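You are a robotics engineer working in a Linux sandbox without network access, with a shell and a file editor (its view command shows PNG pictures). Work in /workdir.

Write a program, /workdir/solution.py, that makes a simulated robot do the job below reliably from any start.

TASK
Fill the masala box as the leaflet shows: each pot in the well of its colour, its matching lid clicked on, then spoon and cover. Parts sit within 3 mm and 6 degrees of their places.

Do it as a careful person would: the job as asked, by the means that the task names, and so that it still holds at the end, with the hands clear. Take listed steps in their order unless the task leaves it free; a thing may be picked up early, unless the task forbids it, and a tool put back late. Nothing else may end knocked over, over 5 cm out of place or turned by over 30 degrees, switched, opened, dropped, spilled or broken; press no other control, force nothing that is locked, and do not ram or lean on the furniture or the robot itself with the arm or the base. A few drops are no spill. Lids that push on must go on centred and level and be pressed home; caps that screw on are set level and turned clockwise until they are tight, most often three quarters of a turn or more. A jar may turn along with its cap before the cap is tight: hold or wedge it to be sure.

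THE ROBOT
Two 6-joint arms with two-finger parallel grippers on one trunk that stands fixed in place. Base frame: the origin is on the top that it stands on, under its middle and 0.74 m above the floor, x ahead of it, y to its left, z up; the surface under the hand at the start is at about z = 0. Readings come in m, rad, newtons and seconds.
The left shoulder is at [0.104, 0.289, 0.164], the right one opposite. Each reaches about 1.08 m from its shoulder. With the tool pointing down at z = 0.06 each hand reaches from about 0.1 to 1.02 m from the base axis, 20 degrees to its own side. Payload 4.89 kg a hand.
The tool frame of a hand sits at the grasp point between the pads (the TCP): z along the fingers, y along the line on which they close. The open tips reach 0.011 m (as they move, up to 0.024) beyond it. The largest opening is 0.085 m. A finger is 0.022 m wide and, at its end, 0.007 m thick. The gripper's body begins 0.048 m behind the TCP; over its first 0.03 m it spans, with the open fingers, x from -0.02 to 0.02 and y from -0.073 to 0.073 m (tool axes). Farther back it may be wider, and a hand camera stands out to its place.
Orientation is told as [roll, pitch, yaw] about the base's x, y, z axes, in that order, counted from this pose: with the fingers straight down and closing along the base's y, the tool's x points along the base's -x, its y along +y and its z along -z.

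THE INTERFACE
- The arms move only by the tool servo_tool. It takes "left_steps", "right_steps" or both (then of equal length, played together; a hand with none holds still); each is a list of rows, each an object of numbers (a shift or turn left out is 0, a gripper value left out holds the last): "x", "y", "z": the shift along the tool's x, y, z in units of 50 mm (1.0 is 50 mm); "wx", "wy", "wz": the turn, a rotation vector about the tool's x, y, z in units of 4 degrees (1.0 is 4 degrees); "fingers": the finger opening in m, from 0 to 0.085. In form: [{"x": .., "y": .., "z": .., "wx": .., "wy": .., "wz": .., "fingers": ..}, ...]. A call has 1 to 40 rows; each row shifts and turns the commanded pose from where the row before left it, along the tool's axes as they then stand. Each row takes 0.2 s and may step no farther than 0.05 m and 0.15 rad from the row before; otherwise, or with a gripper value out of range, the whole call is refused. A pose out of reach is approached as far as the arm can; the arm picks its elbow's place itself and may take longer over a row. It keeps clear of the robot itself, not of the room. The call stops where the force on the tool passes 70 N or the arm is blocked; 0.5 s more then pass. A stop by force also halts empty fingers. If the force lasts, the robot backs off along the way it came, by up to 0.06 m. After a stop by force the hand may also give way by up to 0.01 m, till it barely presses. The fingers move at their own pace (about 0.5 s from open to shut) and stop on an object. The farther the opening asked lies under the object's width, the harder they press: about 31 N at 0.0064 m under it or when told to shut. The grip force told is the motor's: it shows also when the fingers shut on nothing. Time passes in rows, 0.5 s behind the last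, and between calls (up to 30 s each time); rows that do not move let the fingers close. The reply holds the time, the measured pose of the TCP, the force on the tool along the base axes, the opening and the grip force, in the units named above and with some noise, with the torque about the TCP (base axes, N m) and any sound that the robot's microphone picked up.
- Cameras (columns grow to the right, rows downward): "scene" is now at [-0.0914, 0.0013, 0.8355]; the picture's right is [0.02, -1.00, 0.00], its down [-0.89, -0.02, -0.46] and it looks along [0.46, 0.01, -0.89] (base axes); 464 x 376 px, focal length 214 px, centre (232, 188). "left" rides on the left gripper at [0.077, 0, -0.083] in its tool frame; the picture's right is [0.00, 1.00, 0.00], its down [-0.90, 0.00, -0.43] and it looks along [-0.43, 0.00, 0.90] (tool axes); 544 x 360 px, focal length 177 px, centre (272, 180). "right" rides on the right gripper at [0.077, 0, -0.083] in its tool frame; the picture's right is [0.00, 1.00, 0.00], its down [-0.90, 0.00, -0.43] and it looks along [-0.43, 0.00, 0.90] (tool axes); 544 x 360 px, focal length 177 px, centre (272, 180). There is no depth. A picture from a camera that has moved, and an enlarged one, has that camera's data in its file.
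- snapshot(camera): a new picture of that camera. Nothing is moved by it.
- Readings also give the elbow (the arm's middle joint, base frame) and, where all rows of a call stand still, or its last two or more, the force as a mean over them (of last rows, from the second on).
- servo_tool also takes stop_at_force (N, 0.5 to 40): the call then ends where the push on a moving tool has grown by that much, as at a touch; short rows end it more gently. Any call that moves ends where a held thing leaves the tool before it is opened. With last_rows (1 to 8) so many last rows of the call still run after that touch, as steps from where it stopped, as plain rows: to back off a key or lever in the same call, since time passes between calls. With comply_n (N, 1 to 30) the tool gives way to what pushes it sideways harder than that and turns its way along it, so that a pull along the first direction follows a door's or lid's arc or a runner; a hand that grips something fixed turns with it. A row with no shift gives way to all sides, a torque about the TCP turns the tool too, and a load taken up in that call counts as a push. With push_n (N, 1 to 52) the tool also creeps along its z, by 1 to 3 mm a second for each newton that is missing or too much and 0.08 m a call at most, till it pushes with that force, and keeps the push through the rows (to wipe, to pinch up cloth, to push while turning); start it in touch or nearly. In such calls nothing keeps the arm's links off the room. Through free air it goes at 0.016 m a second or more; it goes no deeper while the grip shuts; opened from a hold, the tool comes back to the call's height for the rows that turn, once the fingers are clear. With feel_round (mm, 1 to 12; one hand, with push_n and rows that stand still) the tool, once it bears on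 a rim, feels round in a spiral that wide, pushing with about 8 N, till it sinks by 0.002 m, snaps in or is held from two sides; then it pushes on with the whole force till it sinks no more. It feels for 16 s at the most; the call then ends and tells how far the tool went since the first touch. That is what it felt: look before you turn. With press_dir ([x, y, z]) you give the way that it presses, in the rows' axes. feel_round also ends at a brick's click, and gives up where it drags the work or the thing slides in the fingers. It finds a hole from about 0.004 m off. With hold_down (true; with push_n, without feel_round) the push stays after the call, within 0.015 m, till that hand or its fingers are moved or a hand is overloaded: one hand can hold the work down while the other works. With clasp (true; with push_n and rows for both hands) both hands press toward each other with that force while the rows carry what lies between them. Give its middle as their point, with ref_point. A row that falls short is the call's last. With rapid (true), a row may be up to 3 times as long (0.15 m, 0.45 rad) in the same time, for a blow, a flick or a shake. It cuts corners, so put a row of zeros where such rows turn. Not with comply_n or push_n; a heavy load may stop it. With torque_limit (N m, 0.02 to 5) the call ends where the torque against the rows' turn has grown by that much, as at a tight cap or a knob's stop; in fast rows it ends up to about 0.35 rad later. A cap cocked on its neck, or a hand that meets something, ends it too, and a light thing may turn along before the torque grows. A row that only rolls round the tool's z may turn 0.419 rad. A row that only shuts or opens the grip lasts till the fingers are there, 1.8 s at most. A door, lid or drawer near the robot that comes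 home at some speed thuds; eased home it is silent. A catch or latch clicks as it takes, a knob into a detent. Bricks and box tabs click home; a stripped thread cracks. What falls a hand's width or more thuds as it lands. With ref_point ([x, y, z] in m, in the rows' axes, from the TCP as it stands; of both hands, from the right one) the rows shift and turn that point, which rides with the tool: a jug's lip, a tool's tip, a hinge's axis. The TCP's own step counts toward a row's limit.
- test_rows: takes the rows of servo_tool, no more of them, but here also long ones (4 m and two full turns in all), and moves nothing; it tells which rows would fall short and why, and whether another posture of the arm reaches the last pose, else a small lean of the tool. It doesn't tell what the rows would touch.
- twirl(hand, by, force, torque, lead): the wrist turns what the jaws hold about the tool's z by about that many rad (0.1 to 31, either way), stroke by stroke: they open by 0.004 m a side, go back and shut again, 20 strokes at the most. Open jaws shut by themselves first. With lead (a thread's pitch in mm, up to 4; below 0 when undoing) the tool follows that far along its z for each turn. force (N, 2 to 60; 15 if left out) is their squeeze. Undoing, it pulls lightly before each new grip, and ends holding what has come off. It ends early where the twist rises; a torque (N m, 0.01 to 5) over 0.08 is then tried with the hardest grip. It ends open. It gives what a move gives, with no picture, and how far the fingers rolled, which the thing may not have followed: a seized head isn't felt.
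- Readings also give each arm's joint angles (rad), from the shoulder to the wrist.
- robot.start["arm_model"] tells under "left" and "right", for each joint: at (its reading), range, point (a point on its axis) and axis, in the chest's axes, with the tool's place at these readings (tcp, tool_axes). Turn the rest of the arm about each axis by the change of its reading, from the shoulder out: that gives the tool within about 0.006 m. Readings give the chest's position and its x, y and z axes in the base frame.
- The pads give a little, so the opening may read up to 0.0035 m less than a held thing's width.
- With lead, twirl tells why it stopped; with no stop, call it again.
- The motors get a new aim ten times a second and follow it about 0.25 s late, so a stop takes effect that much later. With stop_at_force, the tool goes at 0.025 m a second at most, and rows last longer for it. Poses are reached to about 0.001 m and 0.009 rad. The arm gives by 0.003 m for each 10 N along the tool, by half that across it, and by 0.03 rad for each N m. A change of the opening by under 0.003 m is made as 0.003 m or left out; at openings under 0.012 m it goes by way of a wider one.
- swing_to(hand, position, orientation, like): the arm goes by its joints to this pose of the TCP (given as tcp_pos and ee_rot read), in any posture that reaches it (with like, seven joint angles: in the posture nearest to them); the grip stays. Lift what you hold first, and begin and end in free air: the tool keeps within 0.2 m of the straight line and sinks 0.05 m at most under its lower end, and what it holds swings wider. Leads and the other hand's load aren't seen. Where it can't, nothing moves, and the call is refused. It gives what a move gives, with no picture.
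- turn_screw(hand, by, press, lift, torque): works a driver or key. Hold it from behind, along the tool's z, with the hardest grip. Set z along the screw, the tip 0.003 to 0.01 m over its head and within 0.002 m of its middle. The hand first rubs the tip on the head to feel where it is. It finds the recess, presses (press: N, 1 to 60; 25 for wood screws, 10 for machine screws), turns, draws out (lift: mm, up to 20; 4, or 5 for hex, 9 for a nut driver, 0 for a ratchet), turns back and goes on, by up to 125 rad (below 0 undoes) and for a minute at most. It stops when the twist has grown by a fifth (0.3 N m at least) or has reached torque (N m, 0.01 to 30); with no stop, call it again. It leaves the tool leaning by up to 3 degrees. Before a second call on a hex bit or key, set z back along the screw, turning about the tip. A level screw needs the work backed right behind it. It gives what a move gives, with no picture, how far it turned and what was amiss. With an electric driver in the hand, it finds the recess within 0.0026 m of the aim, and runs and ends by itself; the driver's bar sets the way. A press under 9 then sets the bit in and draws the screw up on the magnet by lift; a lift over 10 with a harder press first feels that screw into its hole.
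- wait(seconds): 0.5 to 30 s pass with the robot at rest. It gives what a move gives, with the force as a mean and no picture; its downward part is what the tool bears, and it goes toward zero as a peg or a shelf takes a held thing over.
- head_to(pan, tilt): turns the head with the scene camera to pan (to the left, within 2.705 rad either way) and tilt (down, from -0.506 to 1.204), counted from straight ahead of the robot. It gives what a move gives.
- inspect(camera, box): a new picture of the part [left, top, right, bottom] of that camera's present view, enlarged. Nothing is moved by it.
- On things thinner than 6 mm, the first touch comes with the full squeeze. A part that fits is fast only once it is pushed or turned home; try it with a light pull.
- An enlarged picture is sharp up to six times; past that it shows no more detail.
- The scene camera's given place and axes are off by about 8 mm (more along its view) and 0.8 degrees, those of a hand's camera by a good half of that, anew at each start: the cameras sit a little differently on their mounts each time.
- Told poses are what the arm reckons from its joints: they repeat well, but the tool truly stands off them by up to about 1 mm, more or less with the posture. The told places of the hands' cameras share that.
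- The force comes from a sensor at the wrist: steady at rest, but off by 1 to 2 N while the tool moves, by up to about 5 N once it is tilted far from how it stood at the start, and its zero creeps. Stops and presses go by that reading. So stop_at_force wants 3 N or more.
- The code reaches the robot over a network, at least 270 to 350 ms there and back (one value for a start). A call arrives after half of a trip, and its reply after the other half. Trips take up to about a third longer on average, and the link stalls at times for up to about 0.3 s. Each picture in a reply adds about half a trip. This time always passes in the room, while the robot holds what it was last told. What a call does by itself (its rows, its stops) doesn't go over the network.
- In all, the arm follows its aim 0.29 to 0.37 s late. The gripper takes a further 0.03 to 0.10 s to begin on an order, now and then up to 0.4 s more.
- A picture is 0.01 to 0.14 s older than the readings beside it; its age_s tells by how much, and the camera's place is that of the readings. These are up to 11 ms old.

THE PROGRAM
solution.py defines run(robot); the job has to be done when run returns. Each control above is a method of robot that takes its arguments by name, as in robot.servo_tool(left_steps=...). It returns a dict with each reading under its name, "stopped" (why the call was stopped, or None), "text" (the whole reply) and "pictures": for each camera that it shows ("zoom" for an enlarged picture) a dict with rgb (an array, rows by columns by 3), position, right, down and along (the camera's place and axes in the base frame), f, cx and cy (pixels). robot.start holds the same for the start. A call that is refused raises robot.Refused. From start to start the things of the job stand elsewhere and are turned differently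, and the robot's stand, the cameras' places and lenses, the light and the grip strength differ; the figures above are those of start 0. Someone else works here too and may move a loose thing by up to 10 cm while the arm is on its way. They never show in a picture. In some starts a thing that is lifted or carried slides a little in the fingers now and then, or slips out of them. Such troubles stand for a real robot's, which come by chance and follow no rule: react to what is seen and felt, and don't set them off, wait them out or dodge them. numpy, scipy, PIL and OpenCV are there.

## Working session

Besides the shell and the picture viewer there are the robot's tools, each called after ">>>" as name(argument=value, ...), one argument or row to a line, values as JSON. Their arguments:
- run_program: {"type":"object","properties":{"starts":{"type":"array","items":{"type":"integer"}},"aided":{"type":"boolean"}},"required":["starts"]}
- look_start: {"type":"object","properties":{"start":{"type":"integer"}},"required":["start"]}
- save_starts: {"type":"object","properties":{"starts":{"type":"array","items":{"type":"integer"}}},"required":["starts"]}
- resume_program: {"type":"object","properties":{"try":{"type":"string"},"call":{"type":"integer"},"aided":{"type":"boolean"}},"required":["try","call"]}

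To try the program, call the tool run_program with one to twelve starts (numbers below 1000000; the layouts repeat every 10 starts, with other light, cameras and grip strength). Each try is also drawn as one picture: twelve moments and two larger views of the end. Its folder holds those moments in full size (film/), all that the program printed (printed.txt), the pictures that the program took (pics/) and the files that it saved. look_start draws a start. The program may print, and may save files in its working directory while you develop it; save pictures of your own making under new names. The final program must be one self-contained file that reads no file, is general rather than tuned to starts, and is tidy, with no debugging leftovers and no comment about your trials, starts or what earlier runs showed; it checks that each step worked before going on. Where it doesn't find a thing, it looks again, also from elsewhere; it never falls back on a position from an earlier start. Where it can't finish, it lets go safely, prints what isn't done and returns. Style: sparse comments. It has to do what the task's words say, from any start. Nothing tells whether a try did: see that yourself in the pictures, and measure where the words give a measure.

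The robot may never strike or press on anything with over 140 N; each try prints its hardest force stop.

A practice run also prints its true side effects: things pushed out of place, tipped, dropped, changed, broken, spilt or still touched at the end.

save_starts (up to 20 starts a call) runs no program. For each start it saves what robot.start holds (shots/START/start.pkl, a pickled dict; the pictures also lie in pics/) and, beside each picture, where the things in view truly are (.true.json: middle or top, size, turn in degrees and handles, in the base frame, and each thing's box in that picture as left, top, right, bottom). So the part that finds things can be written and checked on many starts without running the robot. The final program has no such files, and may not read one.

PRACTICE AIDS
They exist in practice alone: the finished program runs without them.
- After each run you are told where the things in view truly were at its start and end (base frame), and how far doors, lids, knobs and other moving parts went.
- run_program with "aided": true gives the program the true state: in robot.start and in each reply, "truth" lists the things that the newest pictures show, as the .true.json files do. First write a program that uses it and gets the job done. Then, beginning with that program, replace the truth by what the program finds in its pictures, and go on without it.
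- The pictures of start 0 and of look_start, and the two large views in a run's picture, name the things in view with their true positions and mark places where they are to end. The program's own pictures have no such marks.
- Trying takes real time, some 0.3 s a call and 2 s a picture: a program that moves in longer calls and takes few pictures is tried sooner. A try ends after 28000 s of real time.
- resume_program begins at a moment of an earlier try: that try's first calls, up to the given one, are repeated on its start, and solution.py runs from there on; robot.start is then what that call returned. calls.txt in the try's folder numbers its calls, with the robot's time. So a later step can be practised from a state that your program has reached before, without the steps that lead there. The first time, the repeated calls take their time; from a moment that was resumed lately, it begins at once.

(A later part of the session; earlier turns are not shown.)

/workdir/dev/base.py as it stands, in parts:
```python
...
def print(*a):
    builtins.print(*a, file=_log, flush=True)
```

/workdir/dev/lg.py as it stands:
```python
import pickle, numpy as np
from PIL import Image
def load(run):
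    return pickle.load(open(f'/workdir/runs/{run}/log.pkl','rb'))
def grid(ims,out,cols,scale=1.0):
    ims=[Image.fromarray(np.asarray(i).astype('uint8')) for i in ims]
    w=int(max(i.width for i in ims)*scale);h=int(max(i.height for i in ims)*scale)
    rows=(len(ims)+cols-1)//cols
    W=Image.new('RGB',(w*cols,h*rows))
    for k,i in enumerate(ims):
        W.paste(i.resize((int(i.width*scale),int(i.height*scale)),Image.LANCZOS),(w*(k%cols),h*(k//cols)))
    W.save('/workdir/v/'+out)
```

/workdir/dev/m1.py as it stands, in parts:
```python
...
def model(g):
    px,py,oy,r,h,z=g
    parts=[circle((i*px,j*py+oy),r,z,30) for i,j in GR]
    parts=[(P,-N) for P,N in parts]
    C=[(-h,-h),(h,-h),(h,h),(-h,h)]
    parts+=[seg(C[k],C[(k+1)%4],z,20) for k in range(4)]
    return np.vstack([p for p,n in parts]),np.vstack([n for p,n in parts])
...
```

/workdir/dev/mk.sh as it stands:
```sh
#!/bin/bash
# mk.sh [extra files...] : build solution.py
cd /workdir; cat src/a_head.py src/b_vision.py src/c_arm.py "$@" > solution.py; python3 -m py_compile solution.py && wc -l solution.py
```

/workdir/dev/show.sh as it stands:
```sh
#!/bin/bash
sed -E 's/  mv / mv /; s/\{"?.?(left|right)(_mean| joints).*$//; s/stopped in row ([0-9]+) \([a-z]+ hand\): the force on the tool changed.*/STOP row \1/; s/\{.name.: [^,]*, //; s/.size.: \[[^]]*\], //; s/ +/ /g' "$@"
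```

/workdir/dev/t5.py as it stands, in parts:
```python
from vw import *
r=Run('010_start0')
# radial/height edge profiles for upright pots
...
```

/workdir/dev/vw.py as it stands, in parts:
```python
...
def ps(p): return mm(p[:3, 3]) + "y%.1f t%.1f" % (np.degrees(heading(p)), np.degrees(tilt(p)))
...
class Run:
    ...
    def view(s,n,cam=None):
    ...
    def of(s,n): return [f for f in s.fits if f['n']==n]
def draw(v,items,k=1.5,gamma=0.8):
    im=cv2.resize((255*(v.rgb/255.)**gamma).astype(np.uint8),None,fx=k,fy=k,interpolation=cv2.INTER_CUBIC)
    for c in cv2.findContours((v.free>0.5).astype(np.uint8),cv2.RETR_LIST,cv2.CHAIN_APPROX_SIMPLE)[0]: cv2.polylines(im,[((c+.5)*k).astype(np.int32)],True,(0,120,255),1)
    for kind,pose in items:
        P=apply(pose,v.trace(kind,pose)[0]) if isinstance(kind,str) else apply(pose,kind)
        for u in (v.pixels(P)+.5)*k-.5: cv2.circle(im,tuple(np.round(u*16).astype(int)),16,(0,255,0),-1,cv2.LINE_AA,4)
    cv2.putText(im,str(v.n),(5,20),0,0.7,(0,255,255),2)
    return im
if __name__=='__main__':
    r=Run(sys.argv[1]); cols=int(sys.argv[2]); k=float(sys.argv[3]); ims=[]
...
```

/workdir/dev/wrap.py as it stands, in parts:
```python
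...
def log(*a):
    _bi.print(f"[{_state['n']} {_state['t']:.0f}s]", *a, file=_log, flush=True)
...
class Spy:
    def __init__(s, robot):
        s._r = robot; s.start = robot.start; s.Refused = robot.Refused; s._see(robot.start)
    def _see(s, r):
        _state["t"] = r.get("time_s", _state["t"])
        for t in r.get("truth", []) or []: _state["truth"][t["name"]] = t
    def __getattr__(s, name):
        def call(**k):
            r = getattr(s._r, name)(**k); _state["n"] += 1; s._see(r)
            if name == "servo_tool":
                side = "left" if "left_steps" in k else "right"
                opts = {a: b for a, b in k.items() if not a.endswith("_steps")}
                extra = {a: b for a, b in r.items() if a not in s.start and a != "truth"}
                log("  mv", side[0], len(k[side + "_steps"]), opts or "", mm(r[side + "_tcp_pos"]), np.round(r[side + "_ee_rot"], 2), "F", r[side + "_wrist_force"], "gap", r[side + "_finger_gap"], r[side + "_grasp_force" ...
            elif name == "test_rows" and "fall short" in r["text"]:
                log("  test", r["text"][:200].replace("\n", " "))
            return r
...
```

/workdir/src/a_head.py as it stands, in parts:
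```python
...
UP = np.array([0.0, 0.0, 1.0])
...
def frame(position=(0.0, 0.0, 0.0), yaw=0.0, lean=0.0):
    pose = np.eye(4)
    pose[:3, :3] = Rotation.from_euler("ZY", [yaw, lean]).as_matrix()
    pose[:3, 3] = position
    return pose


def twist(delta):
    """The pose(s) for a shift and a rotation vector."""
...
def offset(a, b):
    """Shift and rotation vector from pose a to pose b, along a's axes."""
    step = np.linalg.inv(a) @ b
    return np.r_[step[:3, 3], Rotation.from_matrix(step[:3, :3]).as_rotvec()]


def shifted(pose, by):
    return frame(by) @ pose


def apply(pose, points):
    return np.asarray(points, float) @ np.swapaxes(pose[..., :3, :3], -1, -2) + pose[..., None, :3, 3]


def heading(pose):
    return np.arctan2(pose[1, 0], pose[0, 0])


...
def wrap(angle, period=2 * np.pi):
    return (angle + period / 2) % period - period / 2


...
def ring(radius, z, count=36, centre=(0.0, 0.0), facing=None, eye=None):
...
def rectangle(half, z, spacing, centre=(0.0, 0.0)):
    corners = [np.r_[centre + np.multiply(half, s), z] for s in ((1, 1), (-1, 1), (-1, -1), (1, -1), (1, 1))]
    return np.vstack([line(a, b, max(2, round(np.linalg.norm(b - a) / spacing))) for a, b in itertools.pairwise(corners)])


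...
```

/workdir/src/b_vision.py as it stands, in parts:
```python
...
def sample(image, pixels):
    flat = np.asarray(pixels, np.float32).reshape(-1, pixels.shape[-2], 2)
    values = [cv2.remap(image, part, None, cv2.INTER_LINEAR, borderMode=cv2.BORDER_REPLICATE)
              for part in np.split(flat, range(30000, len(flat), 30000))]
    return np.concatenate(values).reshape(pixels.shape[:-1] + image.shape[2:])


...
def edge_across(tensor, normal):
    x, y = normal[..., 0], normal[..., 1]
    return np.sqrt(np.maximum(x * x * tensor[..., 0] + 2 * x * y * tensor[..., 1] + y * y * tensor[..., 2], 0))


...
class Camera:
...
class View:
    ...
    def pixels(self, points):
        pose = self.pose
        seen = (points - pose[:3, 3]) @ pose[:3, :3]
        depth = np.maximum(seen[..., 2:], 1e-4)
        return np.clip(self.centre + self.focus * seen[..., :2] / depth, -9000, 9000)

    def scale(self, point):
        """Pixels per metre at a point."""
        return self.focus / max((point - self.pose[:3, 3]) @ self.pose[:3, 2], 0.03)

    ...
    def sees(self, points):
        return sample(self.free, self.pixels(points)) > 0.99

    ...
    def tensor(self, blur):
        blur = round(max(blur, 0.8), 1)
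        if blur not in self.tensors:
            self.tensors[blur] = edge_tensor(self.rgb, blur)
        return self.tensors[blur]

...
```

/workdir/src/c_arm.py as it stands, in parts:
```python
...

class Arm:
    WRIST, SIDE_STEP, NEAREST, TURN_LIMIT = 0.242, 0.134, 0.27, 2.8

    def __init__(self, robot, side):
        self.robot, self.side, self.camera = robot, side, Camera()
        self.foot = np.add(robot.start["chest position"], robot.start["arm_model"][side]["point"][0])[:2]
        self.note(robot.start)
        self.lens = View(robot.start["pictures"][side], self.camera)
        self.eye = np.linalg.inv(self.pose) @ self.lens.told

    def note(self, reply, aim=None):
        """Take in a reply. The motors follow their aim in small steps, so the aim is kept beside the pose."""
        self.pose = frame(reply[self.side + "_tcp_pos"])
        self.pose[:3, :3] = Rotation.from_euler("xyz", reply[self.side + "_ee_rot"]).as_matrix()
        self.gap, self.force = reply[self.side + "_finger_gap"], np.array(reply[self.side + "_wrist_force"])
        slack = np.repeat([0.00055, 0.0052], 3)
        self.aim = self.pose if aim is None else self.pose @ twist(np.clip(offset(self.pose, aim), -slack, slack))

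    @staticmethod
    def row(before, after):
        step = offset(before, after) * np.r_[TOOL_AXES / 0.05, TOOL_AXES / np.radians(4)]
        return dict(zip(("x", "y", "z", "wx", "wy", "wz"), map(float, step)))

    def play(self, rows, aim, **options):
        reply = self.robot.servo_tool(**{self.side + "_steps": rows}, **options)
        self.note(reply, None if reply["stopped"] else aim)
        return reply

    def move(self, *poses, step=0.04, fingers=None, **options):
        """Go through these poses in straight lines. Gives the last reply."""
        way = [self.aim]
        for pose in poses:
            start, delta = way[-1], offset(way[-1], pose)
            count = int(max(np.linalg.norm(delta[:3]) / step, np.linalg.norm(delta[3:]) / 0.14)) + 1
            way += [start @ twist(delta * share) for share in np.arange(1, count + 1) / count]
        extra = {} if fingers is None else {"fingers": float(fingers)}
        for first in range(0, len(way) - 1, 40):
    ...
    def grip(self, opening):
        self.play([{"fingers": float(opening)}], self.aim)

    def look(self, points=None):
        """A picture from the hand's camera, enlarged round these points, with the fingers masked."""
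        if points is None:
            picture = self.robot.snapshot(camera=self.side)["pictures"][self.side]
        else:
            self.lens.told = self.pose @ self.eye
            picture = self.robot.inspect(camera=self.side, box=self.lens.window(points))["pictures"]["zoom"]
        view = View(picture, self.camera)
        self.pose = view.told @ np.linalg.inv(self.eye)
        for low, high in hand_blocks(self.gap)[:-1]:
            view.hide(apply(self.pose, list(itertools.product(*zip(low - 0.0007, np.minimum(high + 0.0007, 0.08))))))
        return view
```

View /workdir/v/a.png

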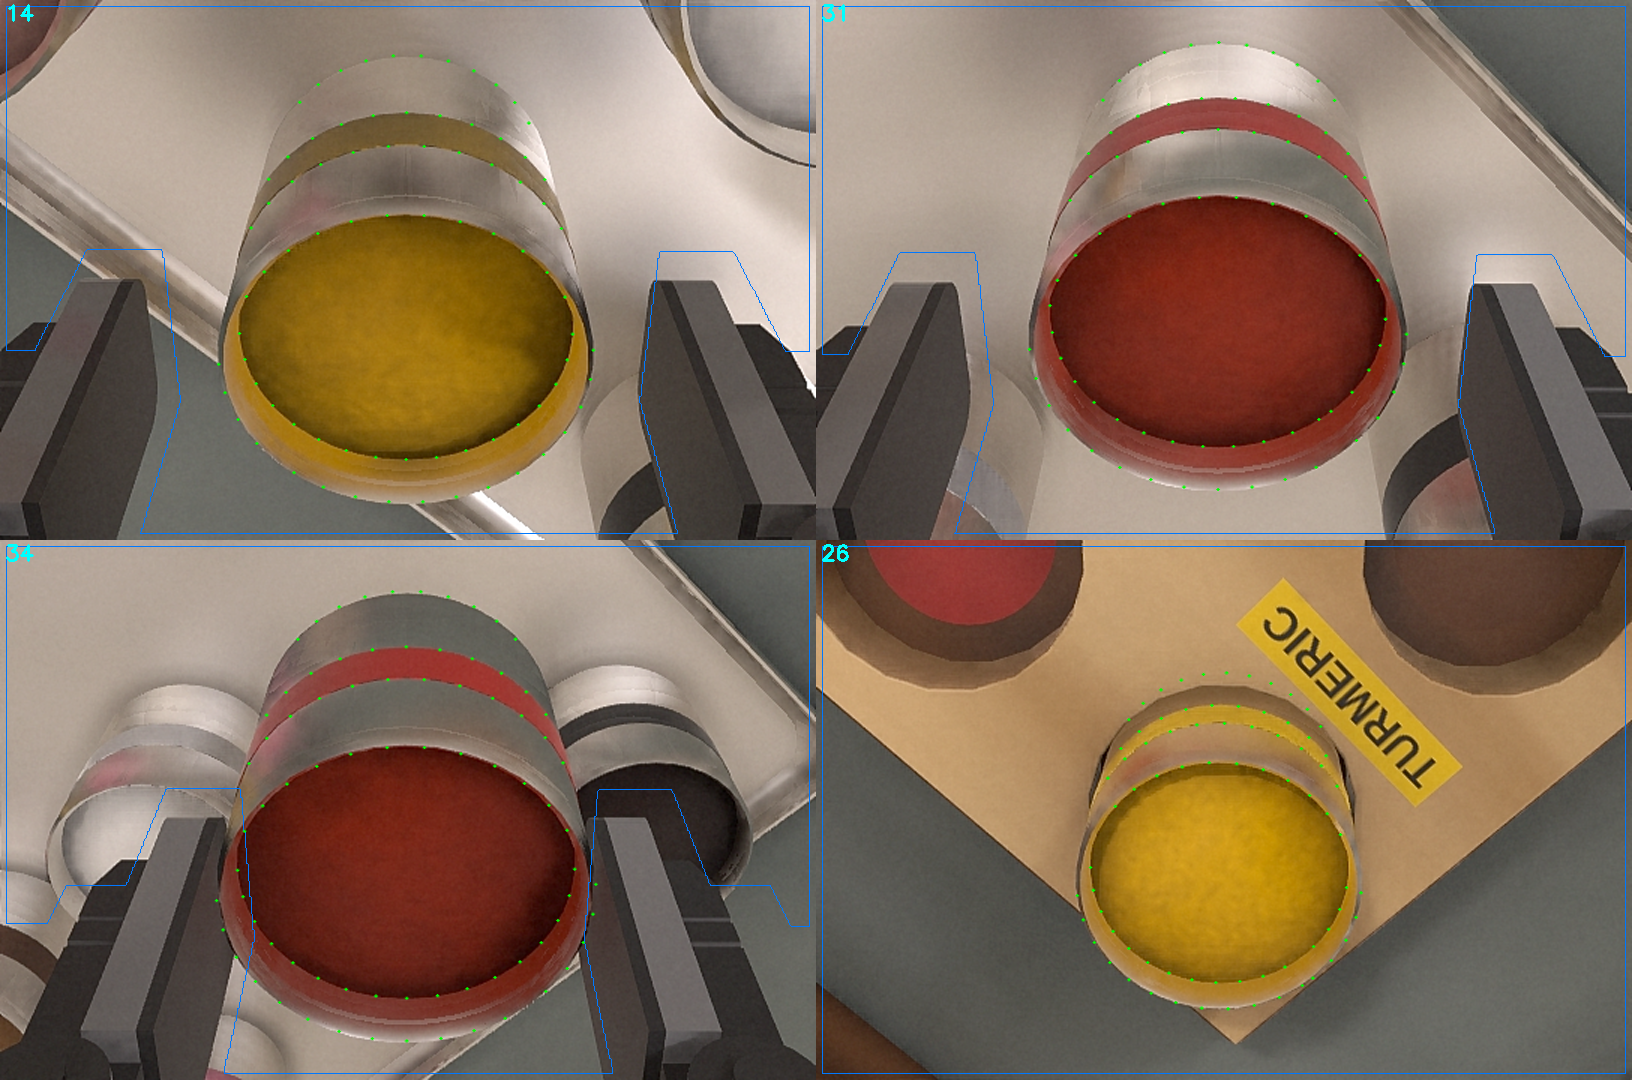

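```bash
cd /workdir/dev; cat > geo.py <<'E'
from vw import *
def joint(V,poses,zs,model,g,reaches=(0.001,0.0007,0.0005,0.0004),free=(0,1,2),fix={}):
    """model(g,eye)-> list of curves. poses: initial; zs: fixed z or None"""
    g=np.array(g,float); ng=len(g); poses=list(poses); nf=len(free)
    for reach in reaches:
        data=[]
        for i,(v,pose) in enumerate(zip(V,poses)):
            eye=apply(np.linalg.inv(pose),v.pose[None,:3,3])[0]
            for k,f in enumerate(model(eye)):
                c,keep=f(g); pts=apply(pose,c[:,:3]); ok=v.sees(pts)&keep
                u=v.pixels(pts); al=v.pixels(apply(pose,c[:,:3]+1e-4*c[:,3:]))-u; nn=al[:,::-1]*(1,-1)/np.linalg.norm(al,axis=1,keepdims=True)
                w=max(1.5,reach*v.scale(pose[:3,3])); sh=np.linspace(-w,w,41); S=edge_across(sample(v.tensor(0.8),u[:,None]+sh[:,None]*nn[:,None]),nn[:,None]); pk=S.argmax(1); ok&=(pk>0)&(pk<40)&(S.max(1)>8)
                data.append((i,k,f,ok,(u+sh[pk,None]*nn),nn))
        def P(a):
            out=[]
            for p,x in zip(poses,a[ng:].reshape(-1,nf)):
                d=np.zeros(6); d[list(free)]=x; out.append(p@twist(d))
            return out
        def res(a,split=False):
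            Q=P(a); out=[((V[i].pixels(apply(Q[i],f(a[:ng])[0][:,:3]))-q)*nn).sum(1)[ok] for i,k,f,ok,q,nn in data]
            if split: return out
            return np.concatenate(out+[[(p[2,3]-z)*4000 for p,z in zip(Q,zs) if z is not None],[(a[k]-x)*1e5 for k,x in fix.items()],(a[:ng]-g)*100])
        a=least_squares(res,np.r_[g,np.zeros(nf*len(V))],loss='cauchy',f_scale=0.5,x_scale=1e-3,max_nfev=30).x; o=res(a,True); g=a[:ng]; poses=P(a)
    print(np.round(g*1e3,2).tolist())
    for k in sorted({d[1] for d in data}): print(k,[ '%d:%.2f'%(len(e),np.median(abs(e))) for e,d in zip(o,data) if d[1]==k and len(e)])
    print([ps(p) for p in poses])
    return g,poses
def R(eye,ri,zi,facing=None,centre=(0,0)):
    def f(g):
        c=ring(g[ri],g[zi],64,centre); out=np.cross(c[:,3:],UP); s=eye-c[:,:3]
        return c,(facing*(out*s).sum(1)>0.1*np.linalg.norm(s,axis=1) if facing else np.ones(64,bool))
    return f
def show(V,poses,model,g,cols=2,k=1.5):
    ims=[]
    for v,p in zip(V,poses):
        eye=apply(np.linalg.inv(p),v.pose[None,:3,3])[0]; ims.append(draw(v,[(np.vstack([f(g)[0][f(g)[1]] for f in model(eye)])[::2,:3],p)],k))
    grid(ims,'a.png',cols)
if __name__=='__main__':
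    r=Run('010_start0')
    V=[r.view(n) for n in (11,14,17,28,31,34)]
    P=[frame(np.array(x)/1e3) for x in ([459.6,327.3,4],[459.6,327.4,3.7],[460.1,326.7,83],[388.5,406,4.3],[388.5,405.7,3.9],[388,405.4,83.4])]
    pot=lambda e:[R(e,0,1,1),R(e,2,3,-1),R(e,4,5,-1),R(e,6,7,1),R(e,6,8,1),R(e,9,10,1)]
    joint(V,P,[.004,.004,None,.004,.004,None],pot,[.0213,.046,.0228,.046,.0212,.040,.0229,.032,.0225,.0225,.001],fix={1:.046})
    ns=(45,48,51,83,86,89,81,96,117); V=[r.view(n) for n in ns]; P=[r.of(n)[0]['pose'] for n in ns]; P=[frame(p[:3,3]) for p in P]
    lid=lambda e:[R(e,0,1,1),R(e,2,3,-1),R(e,4,5,1)]
    g,P=joint(V,P,[.004,.004,None,.004,.004,None,None,None,None],lid,[.0263,.011,.0263,.011,.0263,0])
    show(V[1::2],P[1::2],lid,g)
E
python3 geo.py
cd /workdir; cat > dev/x2.py <<'E'


def tr(name): log("TRUTH", name, _state["truth"].get(name))
def run(robot):
    L = Arm(robot, "left")
    L.move(frame((0.400, -0.077, 0.11), heading(L.pose)), fingers=0)
    L.move(shifted(L.pose, -0.02 * UP), step=0.002, stop_at_force=3)
    for k in range(14):
        r = L.play([{"z": 0.02}, {}, {}], None)
    L.move(shifted(L.pose, UP * 0.05)); L.grip(0.066); L.look(); tr("yellow spice lid")
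E
python3 - <<'E'
p='/workdir/src/c_arm.py'; s=open(p).read()
a=s.index("class Arm:"); b=s.index("    @staticmethod")
s=s[:a]+'''class Arm:
    WRIST, SIDE_STEP, NEAREST, TURN_LIMIT = 0.242, 0.134, 0.27, 2.8
    EYE = frame((-0.077, 0, 0.083), np.pi / 2) @ twist((0, 0, 0, np.radians(180 - 25.54), 0, 0))

    def __init__(self, robot, side):
        self.robot, self.side, self.camera = robot, side, Camera()
        self.foot = np.add(robot.start["chest position"], robot.start["arm_model"][side]["point"][0])[:2]
        self.lens = View(robot.start["pictures"][side], self.camera)
        self.bias = np.zeros(6)
        self.note(robot.start)
        self.sight(self.lens, 1.0)

    def settle(self, pose, aim):
        """The motors follow their aim in small steps, so the aim is kept beside the pose."""
        slack = np.repeat([0.00055, 0.0052], 3)
        self.pose, self.aim = pose, pose if aim is None else pose @ twist(np.clip(offset(pose, aim), -slack, slack))

    def note(self, reply, aim=None):
        pose = twist(self.bias) @ twist((0, 0, 0, *Rotation.from_euler("xyz", reply[self.side + "_ee_rot"]).as_rotvec()))
        self.settle(shifted(pose, reply[self.side + "_tcp_pos"]), aim)
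        self.gap, self.force = reply[self.side + "_finger_gap"], np.array(reply[self.side + "_wrist_force"])

    def sight(self, view, weight=0.5):
        """The camera's told place differs a little from the readings; all poses are kept in the camera's terms."""
        pose = view.told @ np.linalg.inv(self.EYE)
        self.bias += weight * (offset(self.pose, pose).reshape(2, 3) @ self.pose[:3, :3].T).ravel()
        self.settle(pose, self.aim)

'''+s[b:]
s=s.replace("self.pose @ self.eye\n","self.pose @ self.EYE\n").replace("        self.pose = view.told @ np.linalg.inv(self.eye)\n","        self.sight(view)\n")
open(p,'w').write(s)
p='/workdir/dev/wrap.py'; s=open(p).read()
s=s.replace('''extra = {a: b for a, b in r.items() if a not in s.start and a != "truth"}''','''extra = {a[:40]: str(b)[:60] for a, b in r.items() if a not in s.start and a != "truth" and "joints allow" not in a and "mean force" not in a and not a.startswith("stopped in")}''')
s=s.replace('''r["stopped"] or "", extra or "")''','''("STOP " + r["stopped"][11:75].replace("the force on the tool changed by as much", "touch")) if r["stopped"] else "", extra or "")''')
open(p,'w').write(s)
E
dev/mk.sh dev/x2.py dev/wrap.py; cd dev; python3 -c "
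from vw import *
print(Arm.EYE*1000)"
```

```text
[21.19, 46.0, 22.78, 46.34, 21.21, 40.26, 22.93, 32.48, 22.98, 22.88, 3.49]
0 ['22:0.24', '22:0.24', '22:0.29', '15:0.26', '22:0.24', '21:0.40']
1 ['31:0.22', '31:0.47', '18:0.76', '27:0.27', '25:0.29', '19:0.80']
2 ['33:0.20', '34:0.15', '29:0.18', '32:0.16', '35:0.12', '29:0.22']
3 ['21:0.31', '22:0.25', '23:0.23', '20:0.27', '21:0.24', '22:0.35']
4 ['20:0.29', '23:0.17', '22:0.33', '20:0.30', '22:0.24', '20:0.18']
5 ['14:0.18', '18:0.24', '22:0.29', '18:0.16', '20:0.16', '21:0.24']
['(459.6,327.3,4.0)y0.0 t0.0', '(459.5,327.3,3.7)y0.0 t0.0', '(459.9,326.6,83.0)y0.0 t0.0', '(388.6,406.0,4.1)y0.0 t0.0', '(388.4,405.8,3.8)y0.0 t0.0', '(388.0,405.4,83.2)y0.0 t0.0']
[26.06, 11.03, 26.09, 11.32, 26.15, 0.28]
0 ['20:0.14', '21:0.13', '21:0.46', '20:0.09', '22:0.24', '20:0.18', '21:0.18', '20:0.14', '20:0.17']
1 ['34:0.18', '35:0.48', '20:0.24', '34:0.26', '35:0.51', '26:0.65', '35:0.17', '31:0.17', '33:0.24']
2 ['20:0.18', '21:0.13', '22:0.30', '20:0.15', '21:0.12', '22:0.14', '15:0.37', '9:0.21', '11:0.52']
['(247.8,249.7,4.0)y0.0 t0.0', '(247.4,249.8,4.2)y0.0 t0.0', '(249.2,247.9,84.7)y0.0 t0.0', '(318.4,171.5,4.0)y0.0 t0.0', '(318.3,171.6,3.9)y0.0 t0.0', '(318.0,171.1,83.7)y0.0 t0.0', '(400.1,-78.2,58.5)y0.0 t0.0', '(332.4,-79.2,58.0)y0.0 t0.0', '(333.7,-79.8,56.5)y0.0 t0.0']
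633 solution.py
[[   0.   902.3  431.1  -77. ]
 [1000.    -0.    -0.     0. ]
 [   0.   431.1 -902.3   83. ]
 [   0.     0.     0.  1000. ]]
```

View /workdir/v/a.png

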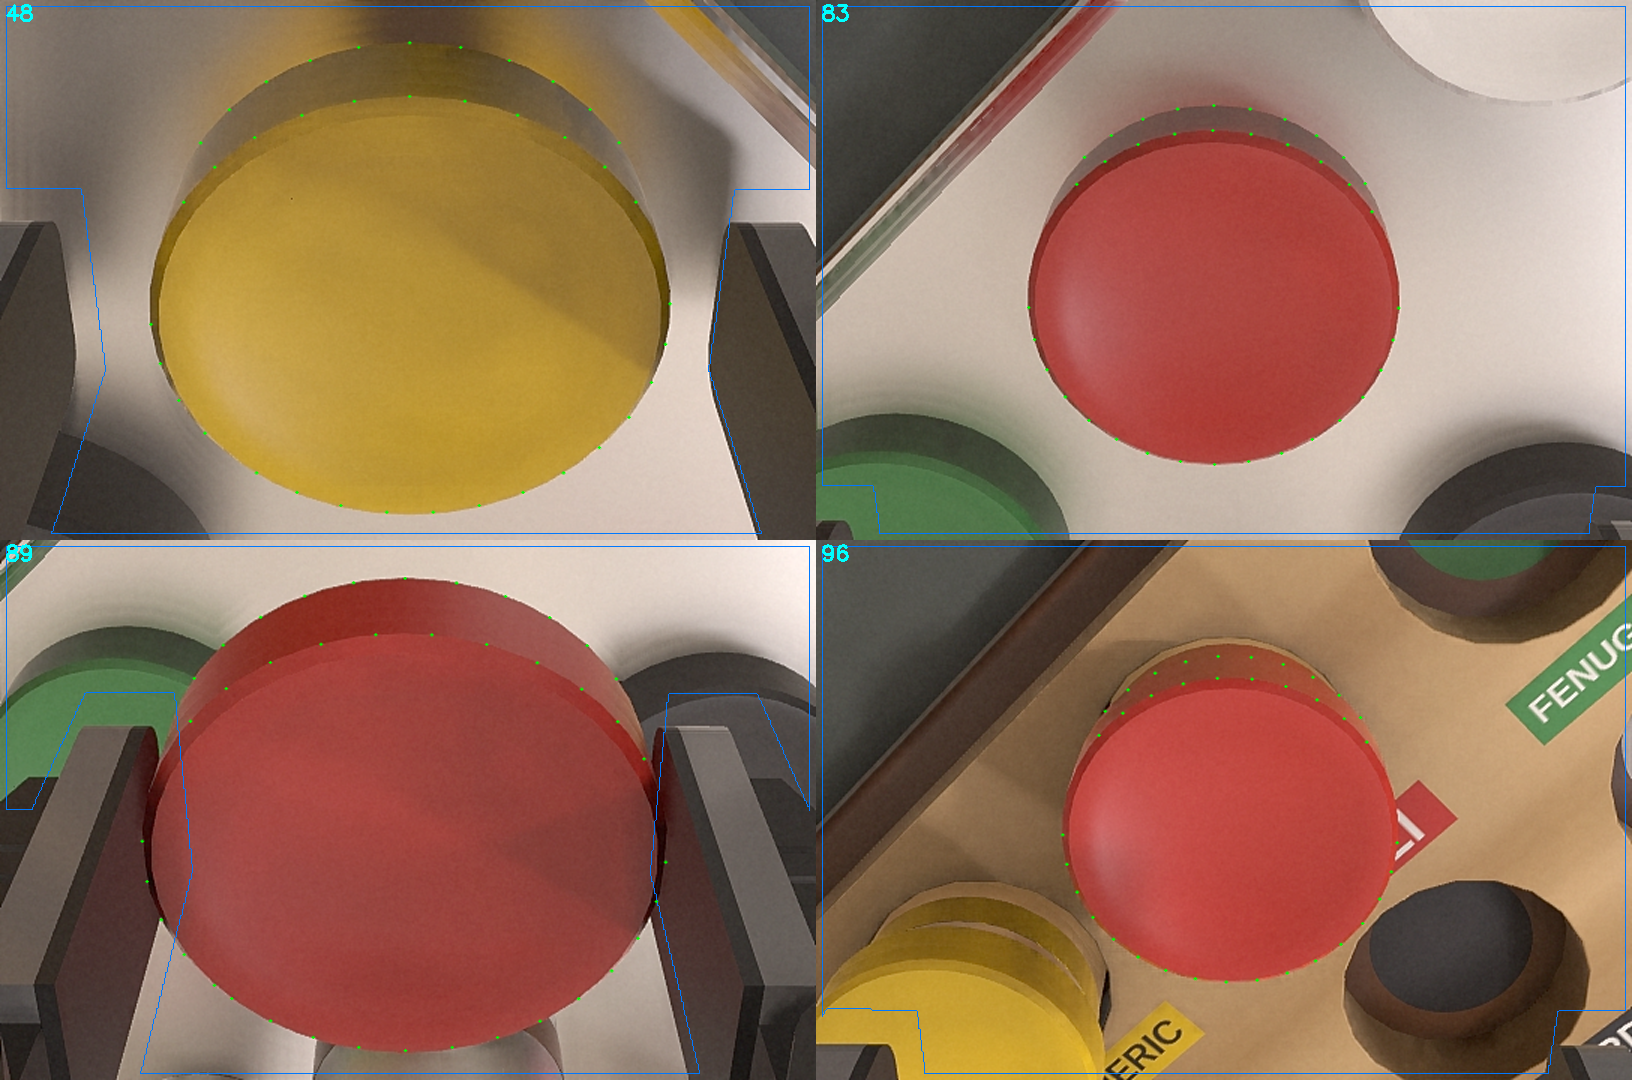

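>>> resume_program(
  try="010_start0",
  call=81,
  aided=true,
)

```text
start 0: the program ran to its end; ended at 138 s after 0 calls; force stops 0; side effects: none; picture: runs/011_start0/film.png
truly, at the start (base frame, m): masala box base middle [0.331, -0.008, 0.022], turned -178.0 degrees; turmeric pot middle [0.459, 0.329, 0.027], turned -90.0 degrees; chilli pot middle [0.388, 0.407, 0.027], turned -90.0 degrees; fenugreek pot middle [0.459, 0.173, 0.027], turned -90.0 degrees; cumin pot middle [0.388, 0.251, 0.027], turned -90.0 degrees; mustard pot middle [0.459, 0.407, 0.027], turned -90.0 degrees; salt pot middle [0.388, 0.329, 0.027], turned -90.0 degrees; rock salt pot middle [0.459, 0.251, 0.027], turned -90.0 degrees; wooden spice spoon middle [0.282, 0.407, 0.011], turned 0.0 degrees; masala box cover middle [0.354, -0.297, 0.042], turned -90.0 degrees; yellow spice lid middle [0.247, 0.251, 0.01], turned 90.0 degrees; red spice lid middle [0.318, 0.173, 0.01], turned 90.0 degrees; green spice lid middle [0.388, 0.173, 0.01], turned 90.0 degrees; black spice lid middle [0.318, 0.251, 0.01], turned 90.0 degrees; white spice lid middle [0.249, 0.163, 0.01], turned -84.0 degrees; pink spice lid middle [0.284, 0.337, 0.01], turned -117.0 degrees
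truly, at the end (base frame, m): masala box base middle [0.331, -0.008, 0.022], turned -178.0 degrees; turmeric pot middle [0.4, -0.076, 0.043], turned -178.0 degrees; chilli pot middle [0.332, -0.078, 0.043], turned 1.0 degrees; fenugreek pot middle [0.459, 0.173, 0.027], turned -90.0 degrees; cumin pot middle [0.388, 0.251, 0.027], turned -90.0 degrees; mustard pot middle [0.459, 0.407, 0.027], turned -90.0 degrees; salt pot middle [0.388, 0.329, 0.027], turned -90.0 degrees; rock salt pot middle [0.459, 0.251, 0.027], turned -90.0 degrees; wooden spice spoon middle [0.282, 0.407, 0.011], turned 0.0 degrees; masala box cover middle [0.354, -0.297, 0.042], turned -90.0 degrees; yellow spice lid middle [0.4, -0.077, 0.064], turned 1.0 degrees; red spice lid middle [0.318, 0.173, 0.01], turned 90.0 degrees; green spice lid middle [0.388, 0.173, 0.01], turned 90.0 degrees; brown spice lid middle [0.141, 0.294, 0.006], turned 97.0 degrees; black spice lid middle [0.318, 0.251, 0.01], turned 90.0 degrees; white spice lid middle [0.249, 0.163, 0.01], turned -84.0 degrees
CRASH Traceback (most recent call last):
  File "solution.py", line 629, in run
    _run(Spy(robot))
    ~~~~^^^^^^^^^^^^
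  File "solution.py", line 579, in run
    L = Arm(robot, "left")
  File "solution.py", line 472, in __init__
    self.lens = View(robot.start["pictures"][side], self.camera)
                     ~~~~~~~~~~~~~~~~~~~~~~~^^^^^^
KeyError: 'left'
```

```bash
cd /workdir; python3 - <<'E'
p='/workdir/dev/wrap.py'; s=open(p).read()
s=s.replace('''s._see(robot.start)
''','''s._see(robot.start)
        if "left" not in robot.start.get("pictures", {}) or "scene" not in robot.start["pictures"]:
            s.start = {**robot.start, **robot.wait(seconds=0.5)}
            s.start["pictures"] = {c: robot.snapshot(camera=c)["pictures"][c] for c in ("scene", "left", "right")}; _state["n"] += 4
''',1)
open(p,'w').write(s)
E
dev/mk.sh dev/x2.py dev/wrap.py
```

```text
636 solution.py
```

>>> resume_program(
  try="010_start0",
  call=81,
  aided=true,
)

```text
start 0: the program ran to its end; ended at 173 s after 23 calls; force stops 0; side effects: none; picture: runs/012_start0/film.png
truly, at the start (base frame, m): masala box base middle [0.331, -0.008, 0.022], turned -178.0 degrees; turmeric pot middle [0.459, 0.329, 0.027], turned -90.0 degrees; chilli pot middle [0.388, 0.407, 0.027], turned -90.0 degrees; fenugreek pot middle [0.459, 0.173, 0.027], turned -90.0 degrees; cumin pot middle [0.388, 0.251, 0.027], turned -90.0 degrees; mustard pot middle [0.459, 0.407, 0.027], turned -90.0 degrees; salt pot middle [0.388, 0.329, 0.027], turned -90.0 degrees; rock salt pot middle [0.459, 0.251, 0.027], turned -90.0 degrees; wooden spice spoon middle [0.282, 0.407, 0.011], turned 0.0 degrees; masala box cover middle [0.354, -0.297, 0.042], turned -90.0 degrees; yellow spice lid middle [0.247, 0.251, 0.01], turned 90.0 degrees; red spice lid middle [0.318, 0.173, 0.01], turned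 90.0 degrees; green spice lid middle [0.388, 0.173, 0.01], turned 90.0 degrees; black spice lid middle [0.318, 0.251, 0.01], turned 90.0 degrees; white spice lid middle [0.249, 0.163, 0.01], turned -84.0 degrees; pink spice lid middle [0.284, 0.337, 0.01], turned -117.0 degrees
truly, at the end (base frame, m): masala box base middle [0.331, -0.008, 0.022], turned -178.0 degrees; turmeric pot middle [0.4, -0.077, 0.043], turned -178.0 degrees; chilli pot middle [0.332, -0.078, 0.043], turned 1.0 degrees; fenugreek pot middle [0.459, 0.173, 0.027], turned -90.0 degrees; cumin pot middle [0.388, 0.251, 0.027], turned -90.0 degrees; mustard pot middle [0.459, 0.407, 0.027], turned -90.0 degrees; salt pot middle [0.388, 0.329, 0.027], turned -90.0 degrees; rock salt pot middle [0.459, 0.251, 0.027], turned -90.0 degrees; wooden spice spoon middle [0.282, 0.407, 0.011], turned 0.0 degrees; masala box cover middle [0.354, -0.297, 0.042], turned -90.0 degrees; yellow spice lid middle [0.4, -0.077, 0.064], turned 1.0 degrees; red spice lid middle [0.318, 0.173, 0.01], turned 90.0 degrees; green spice lid middle [0.388, 0.173, 0.01], turned 90.0 degrees; brown spice lid middle [0.141, 0.294, 0.006], turned 97.0 degrees; black spice lid middle [0.318, 0.251, 0.01], turned 90.0 degrees; white spice lid middle [0.249, 0.163, 0.01], turned -84.0 degrees
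```

```bash
cd /workdir; dev/show.sh runs/012_start0/dev.txt | cut -c1-170
```

```text
[5 143s] mv l 1 (399.9,-76.4,110.4) [ 0. 0. -0.76] F [0.0, 0.3, 0.7] gap 0.0 24.7 
[6 146s] mv l 11 {'stop_at_force': 3} (399.9,-77.3,94.1) [ 0. 0. -0.76] F [-0.2, -0.3, 1.2] gap 0.0 21.0 STOP row 11 (left hand): touch as 
[7 148s] mv l 3 (399.9,-77.3,94.1) [ 0. 0. -0.76] F [-0.5, -0.2, 3.1] gap 0.0 21.6 
[8 149s] mv l 3 (399.9,-77.4,94.0) [ 0. 0. -0.76] F [-0.9, 0.4, 5.6] gap 0.0 21.3 
[9 151s] mv l 3 (400.0,-77.4,93.9) [ 0. 0. -0.76] F [-1.2, 1.1, 7.6] gap 0.0 21.1 
[10 153s] mv l 3 (400.0,-77.6,93.8) [ 0. 0. -0.76] F [-2.1, 1.7, 10.4] gap 0.0 21.1 
[11 154s] mv l 3 (400.0,-77.7,93.8) [ 0. 0. -0.76] F [-2.6, 1.7, 12.2] gap 0.0 21.1 
[12 156s] mv l 3 (400.3,-77.8,93.6) [ 0. 0. -0.76] F [-2.7, 2.4, 14.8] gap 0.0 21.4 
[13 157s] mv l 3 (400.3,-77.8,93.6) [ 0. 0. -0.76] F [-3.1, 3.2, 17.2] gap 0.0 21.5 
[14 159s] mv l 3 (400.3,-77.8,93.6) [ 0. 0. -0.76] F [-3.4, 3.2, 17.5] gap 0.0 21.3 
[15 161s] mv l 3 (400.3,-77.9,93.5) [ 0. 0. -0.76] F [-3.8, 3.4, 19.5] gap 0.0 21.4 
[16 162s] mv l 3 (400.3,-77.9,93.5) [ 0. 0. -0.76] F [-4.2, 4.5, 22.3] gap 0.0 21.1 
[17 164s] mv l 3 (400.4,-77.9,93.4) [ 0. 0. -0.76] F [-5.0, 5.0, 24.0] gap 0.0 21.5 
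[18 166s] mv l 3 (400.4,-77.9,93.4) [ 0. 0. -0.76] F [-5.4, 5.5, 26.6] gap 0.0 21.3 
[19 167s] mv l 3 (400.4,-78.0,93.4) [ 0. 0. -0.76] F [-5.5, 5.5, 29.0] gap 0.0 20.6 
[20 169s] mv l 3 (400.5,-78.0,93.3) [ 0. 0. -0.76] F [-5.9, 6.4, 31.6] gap 0.0 20.9 
[21 170s] mv l 2 (400.4,-76.9,129.6) [ 0. 0. -0.76] F [0.0, 0.2, -0.6] gap 0.0 24.3 
[22 172s] mv l 1 (400.4,-77.2,130.1) [ 0. 0. -0.76] F [0.2, 0.0, -0.6] gap 0.0655 0.1 
[23 172s] TRUTH yellow spice lid 'centre': [0.4, -0.077, 0.064], 'yaw': 1.0, 'tilt': 0, 'foot_top_z': [0.058, 0.071]}
```

```bash
cd /workdir/dev; cat > geo2.py <<'E'
from geo import *
from lg import load
r=Run('010_start0')
ns=(45,48,51,83,86,89); V=[r.view(n) for n in ns]; P=[frame(np.array(x)/1e3) for x in ((247.8,249.7,4),(247.4,249.8,4.2),(249.2,247.9,84.7),(318.4,171.5,4),(318.3,171.6,3.9),(318,171.1,83.7))]
lid=lambda e:[R(e,0,1),R(e,2,3),R(e,4,5,1)]
joint(V,P,[.004,.004,None,.004,.004,None],lid,[.0261,.0112,.0248,.012,.0261,0.0003],reaches=(0.0005,0.0004,0.0004))
ns=(144,147,150,152,154,159); V=[r.view(n) for n in ns]
ims=[draw(v,[(f['kind'],f['pose']) for f in r.of(v.n) if f['kind']=='cover'],1.5,0.6) for v in V]
grid([ims[i] for i in (0,2,3,5)],'a.png',2)
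E
python3 geo2.py
```

```text
[26.24, 10.62, 25.04, 12.01, 26.29, -0.3]
0 ['63:0.19', '64:0.31', '41:0.47', '64:0.18', '64:0.36', '46:0.35']
1 ['48:0.26', '55:0.24', '35:0.70', '49:0.26', '54:0.24', '43:0.26']
2 ['20:0.18', '21:0.13', '22:0.31', '20:0.16', '21:0.14', '22:0.12']
['(248.1,249.9,4.0)y0.0 t0.0', '(247.7,250.0,4.3)y0.0 t0.0', '(249.4,248.1,84.8)y0.0 t0.0', '(318.6,171.7,4.0)y0.0 t0.0', '(318.6,171.9,3.9)y0.0 t0.0', '(318.2,171.3,83.9)y0.0 t0.0']
```

View /workdir/v/a.png

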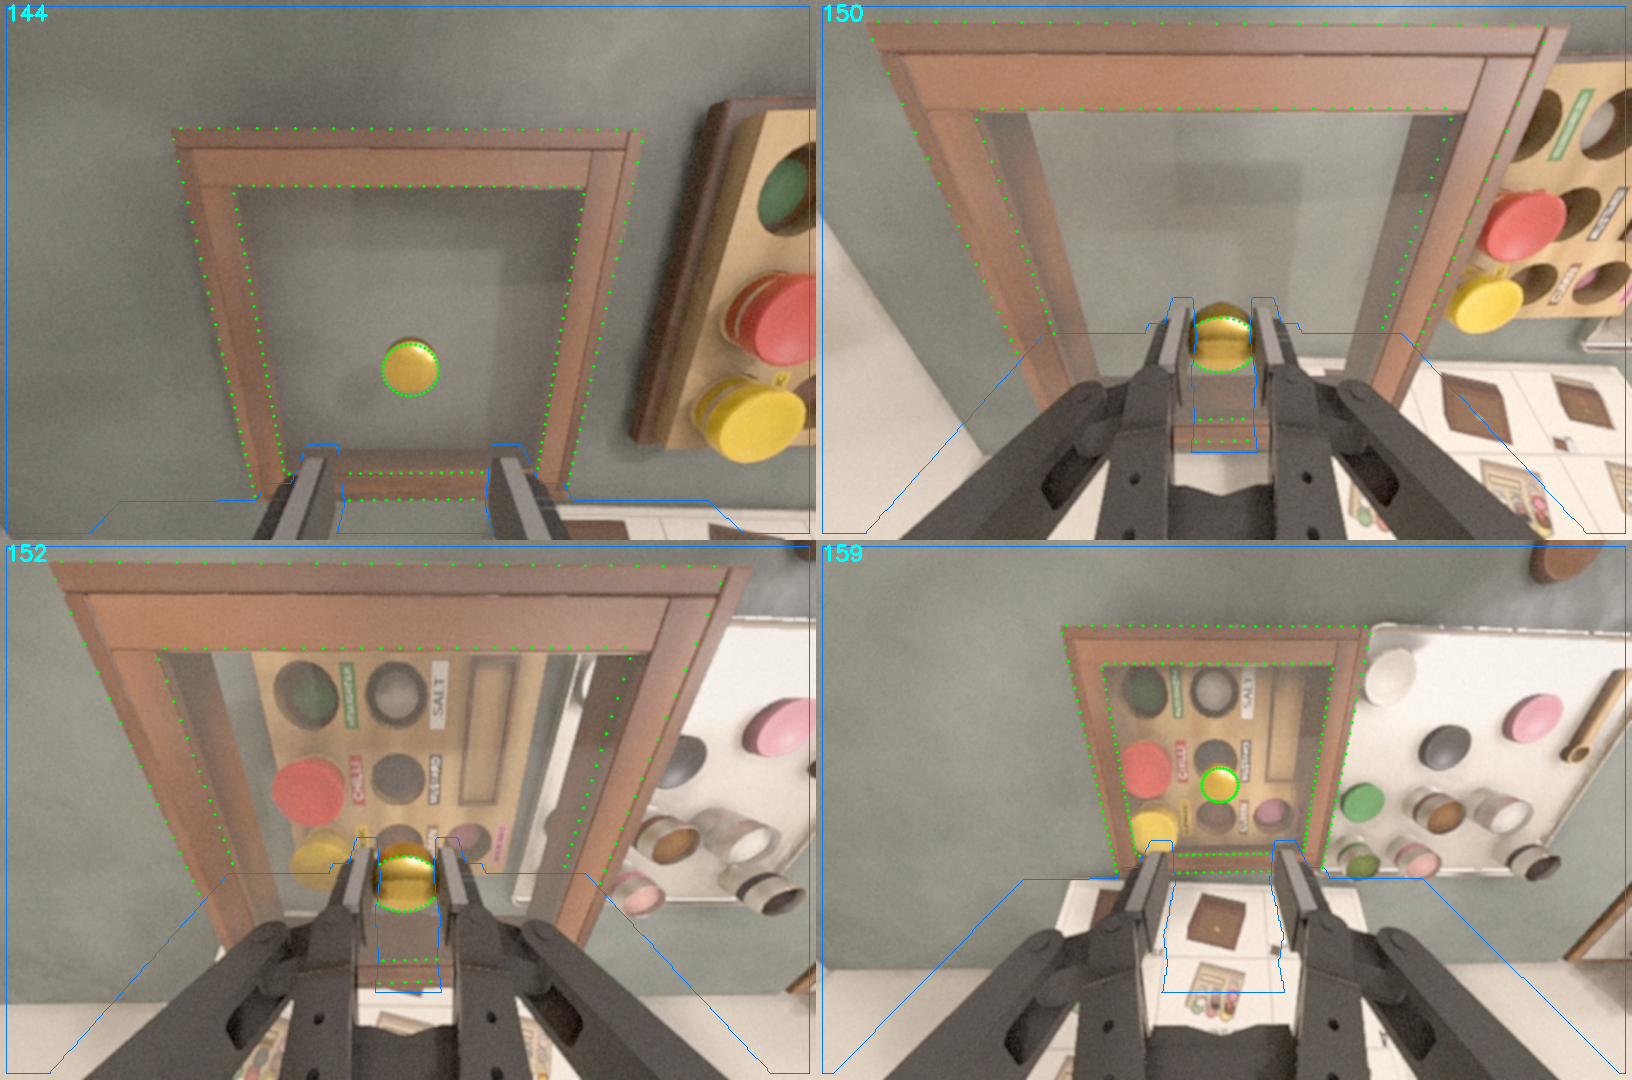

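```bash
cd /workdir/dev; cat > geo2.py <<'E'
from geo import *
from lg import load
r=Run('010_start0')
ns=(144,147,150,152,154,156,159); V=[r.view(n) for n in ns]
def Q(hi,zi):
    base=rectangle(1.0,0,0.07)
    def f(g):
        c=base.copy(); c[:,:2]*=g[hi]; c[:,2]=g[zi]; return c,np.ones(len(c),bool)
    return f
cov=lambda e:[Q(0,1),Q(2,3),Q(4,5),R(e,6,7)]
P=[frame((.3545,-.2977,0),0.002),frame((.3545,-.2977,0),0.002),frame((.354,-.2985,.0843),0.002),frame((.332,-.009,.085),0.03),frame((.332,-.009,.046),0.03),frame((.332,-.009,.020),0.03),frame((.332,-.009,.020),0.03)]
L=load('007_start0')[:-1]
for e in L:
    if e['tag']=='cover':
        V.append(View(e['pic'],V[0].camera)); V[-1].n=0; P.append(P[0])
g,P=joint(V,P,[0,0,None,None,None,.02,.02,0,0,0,0],cov,[.113,.056,.105,.056,.089,.056,.015,.081],reaches=(0.003,0.002,0.0015,0.001,0.001),free=(0,1,2,3,4,5))
show([V[i] for i in (0,3,8,9)],[P[i] for i in (0,3,8,9)],cov,g)
E
python3 geo2.py
```

```text
[112.27, 57.89, 103.8, 58.11, 88.03, 59.17, 15.05, 80.35]
0 ['99:0.39', '70:0.23', '65:0.31', '67:0.35', '70:0.24', '71:0.35', '95:0.28', '114:0.37', '115:0.38', '103:0.31', '95:0.29']
1 ['91:0.37', '63:0.35', '55:0.24', '60:0.33', '56:0.28', '59:0.22', '91:0.30', '103:0.37', '91:0.23', '94:0.37', '99:0.38']
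2 ['79:0.53', '57:0.27', '57:0.34', '53:0.27', '46:0.33', '49:0.37', '83:0.70', '96:0.60', '109:0.52', '95:0.39', '88:0.52']
3 ['64:0.23', '63:0.42', '35:0.28', '35:0.31', '36:0.23', '36:0.32', '63:0.57', '64:0.15', '64:0.26', '60:0.23', '64:0.28']
['(353.9,-297.8,0.5)y-0.0 t0.2', '(354.2,-297.6,0.1)y0.1 t0.1', '(353.5,-298.2,84.3)y0.1 t0.1', '(332.2,-6.9,84.7)y1.6 t0.9', '(332.4,-6.9,45.2)y1.5 t0.9', '(332.0,-8.6,20.0)y1.7 t0.1', '(332.1,-9.0,20.0)y1.7 t0.3', '(354.7,-298.0,0.1)y-0.0 t0.3', '(354.8,-298.8,-0.1)y-0.0 t0.3', '(355.3,-297.8,-0.1)y-0.1 t0.3', '(355.0,-298.3,-0.4)y-0.0 t0.3']
```

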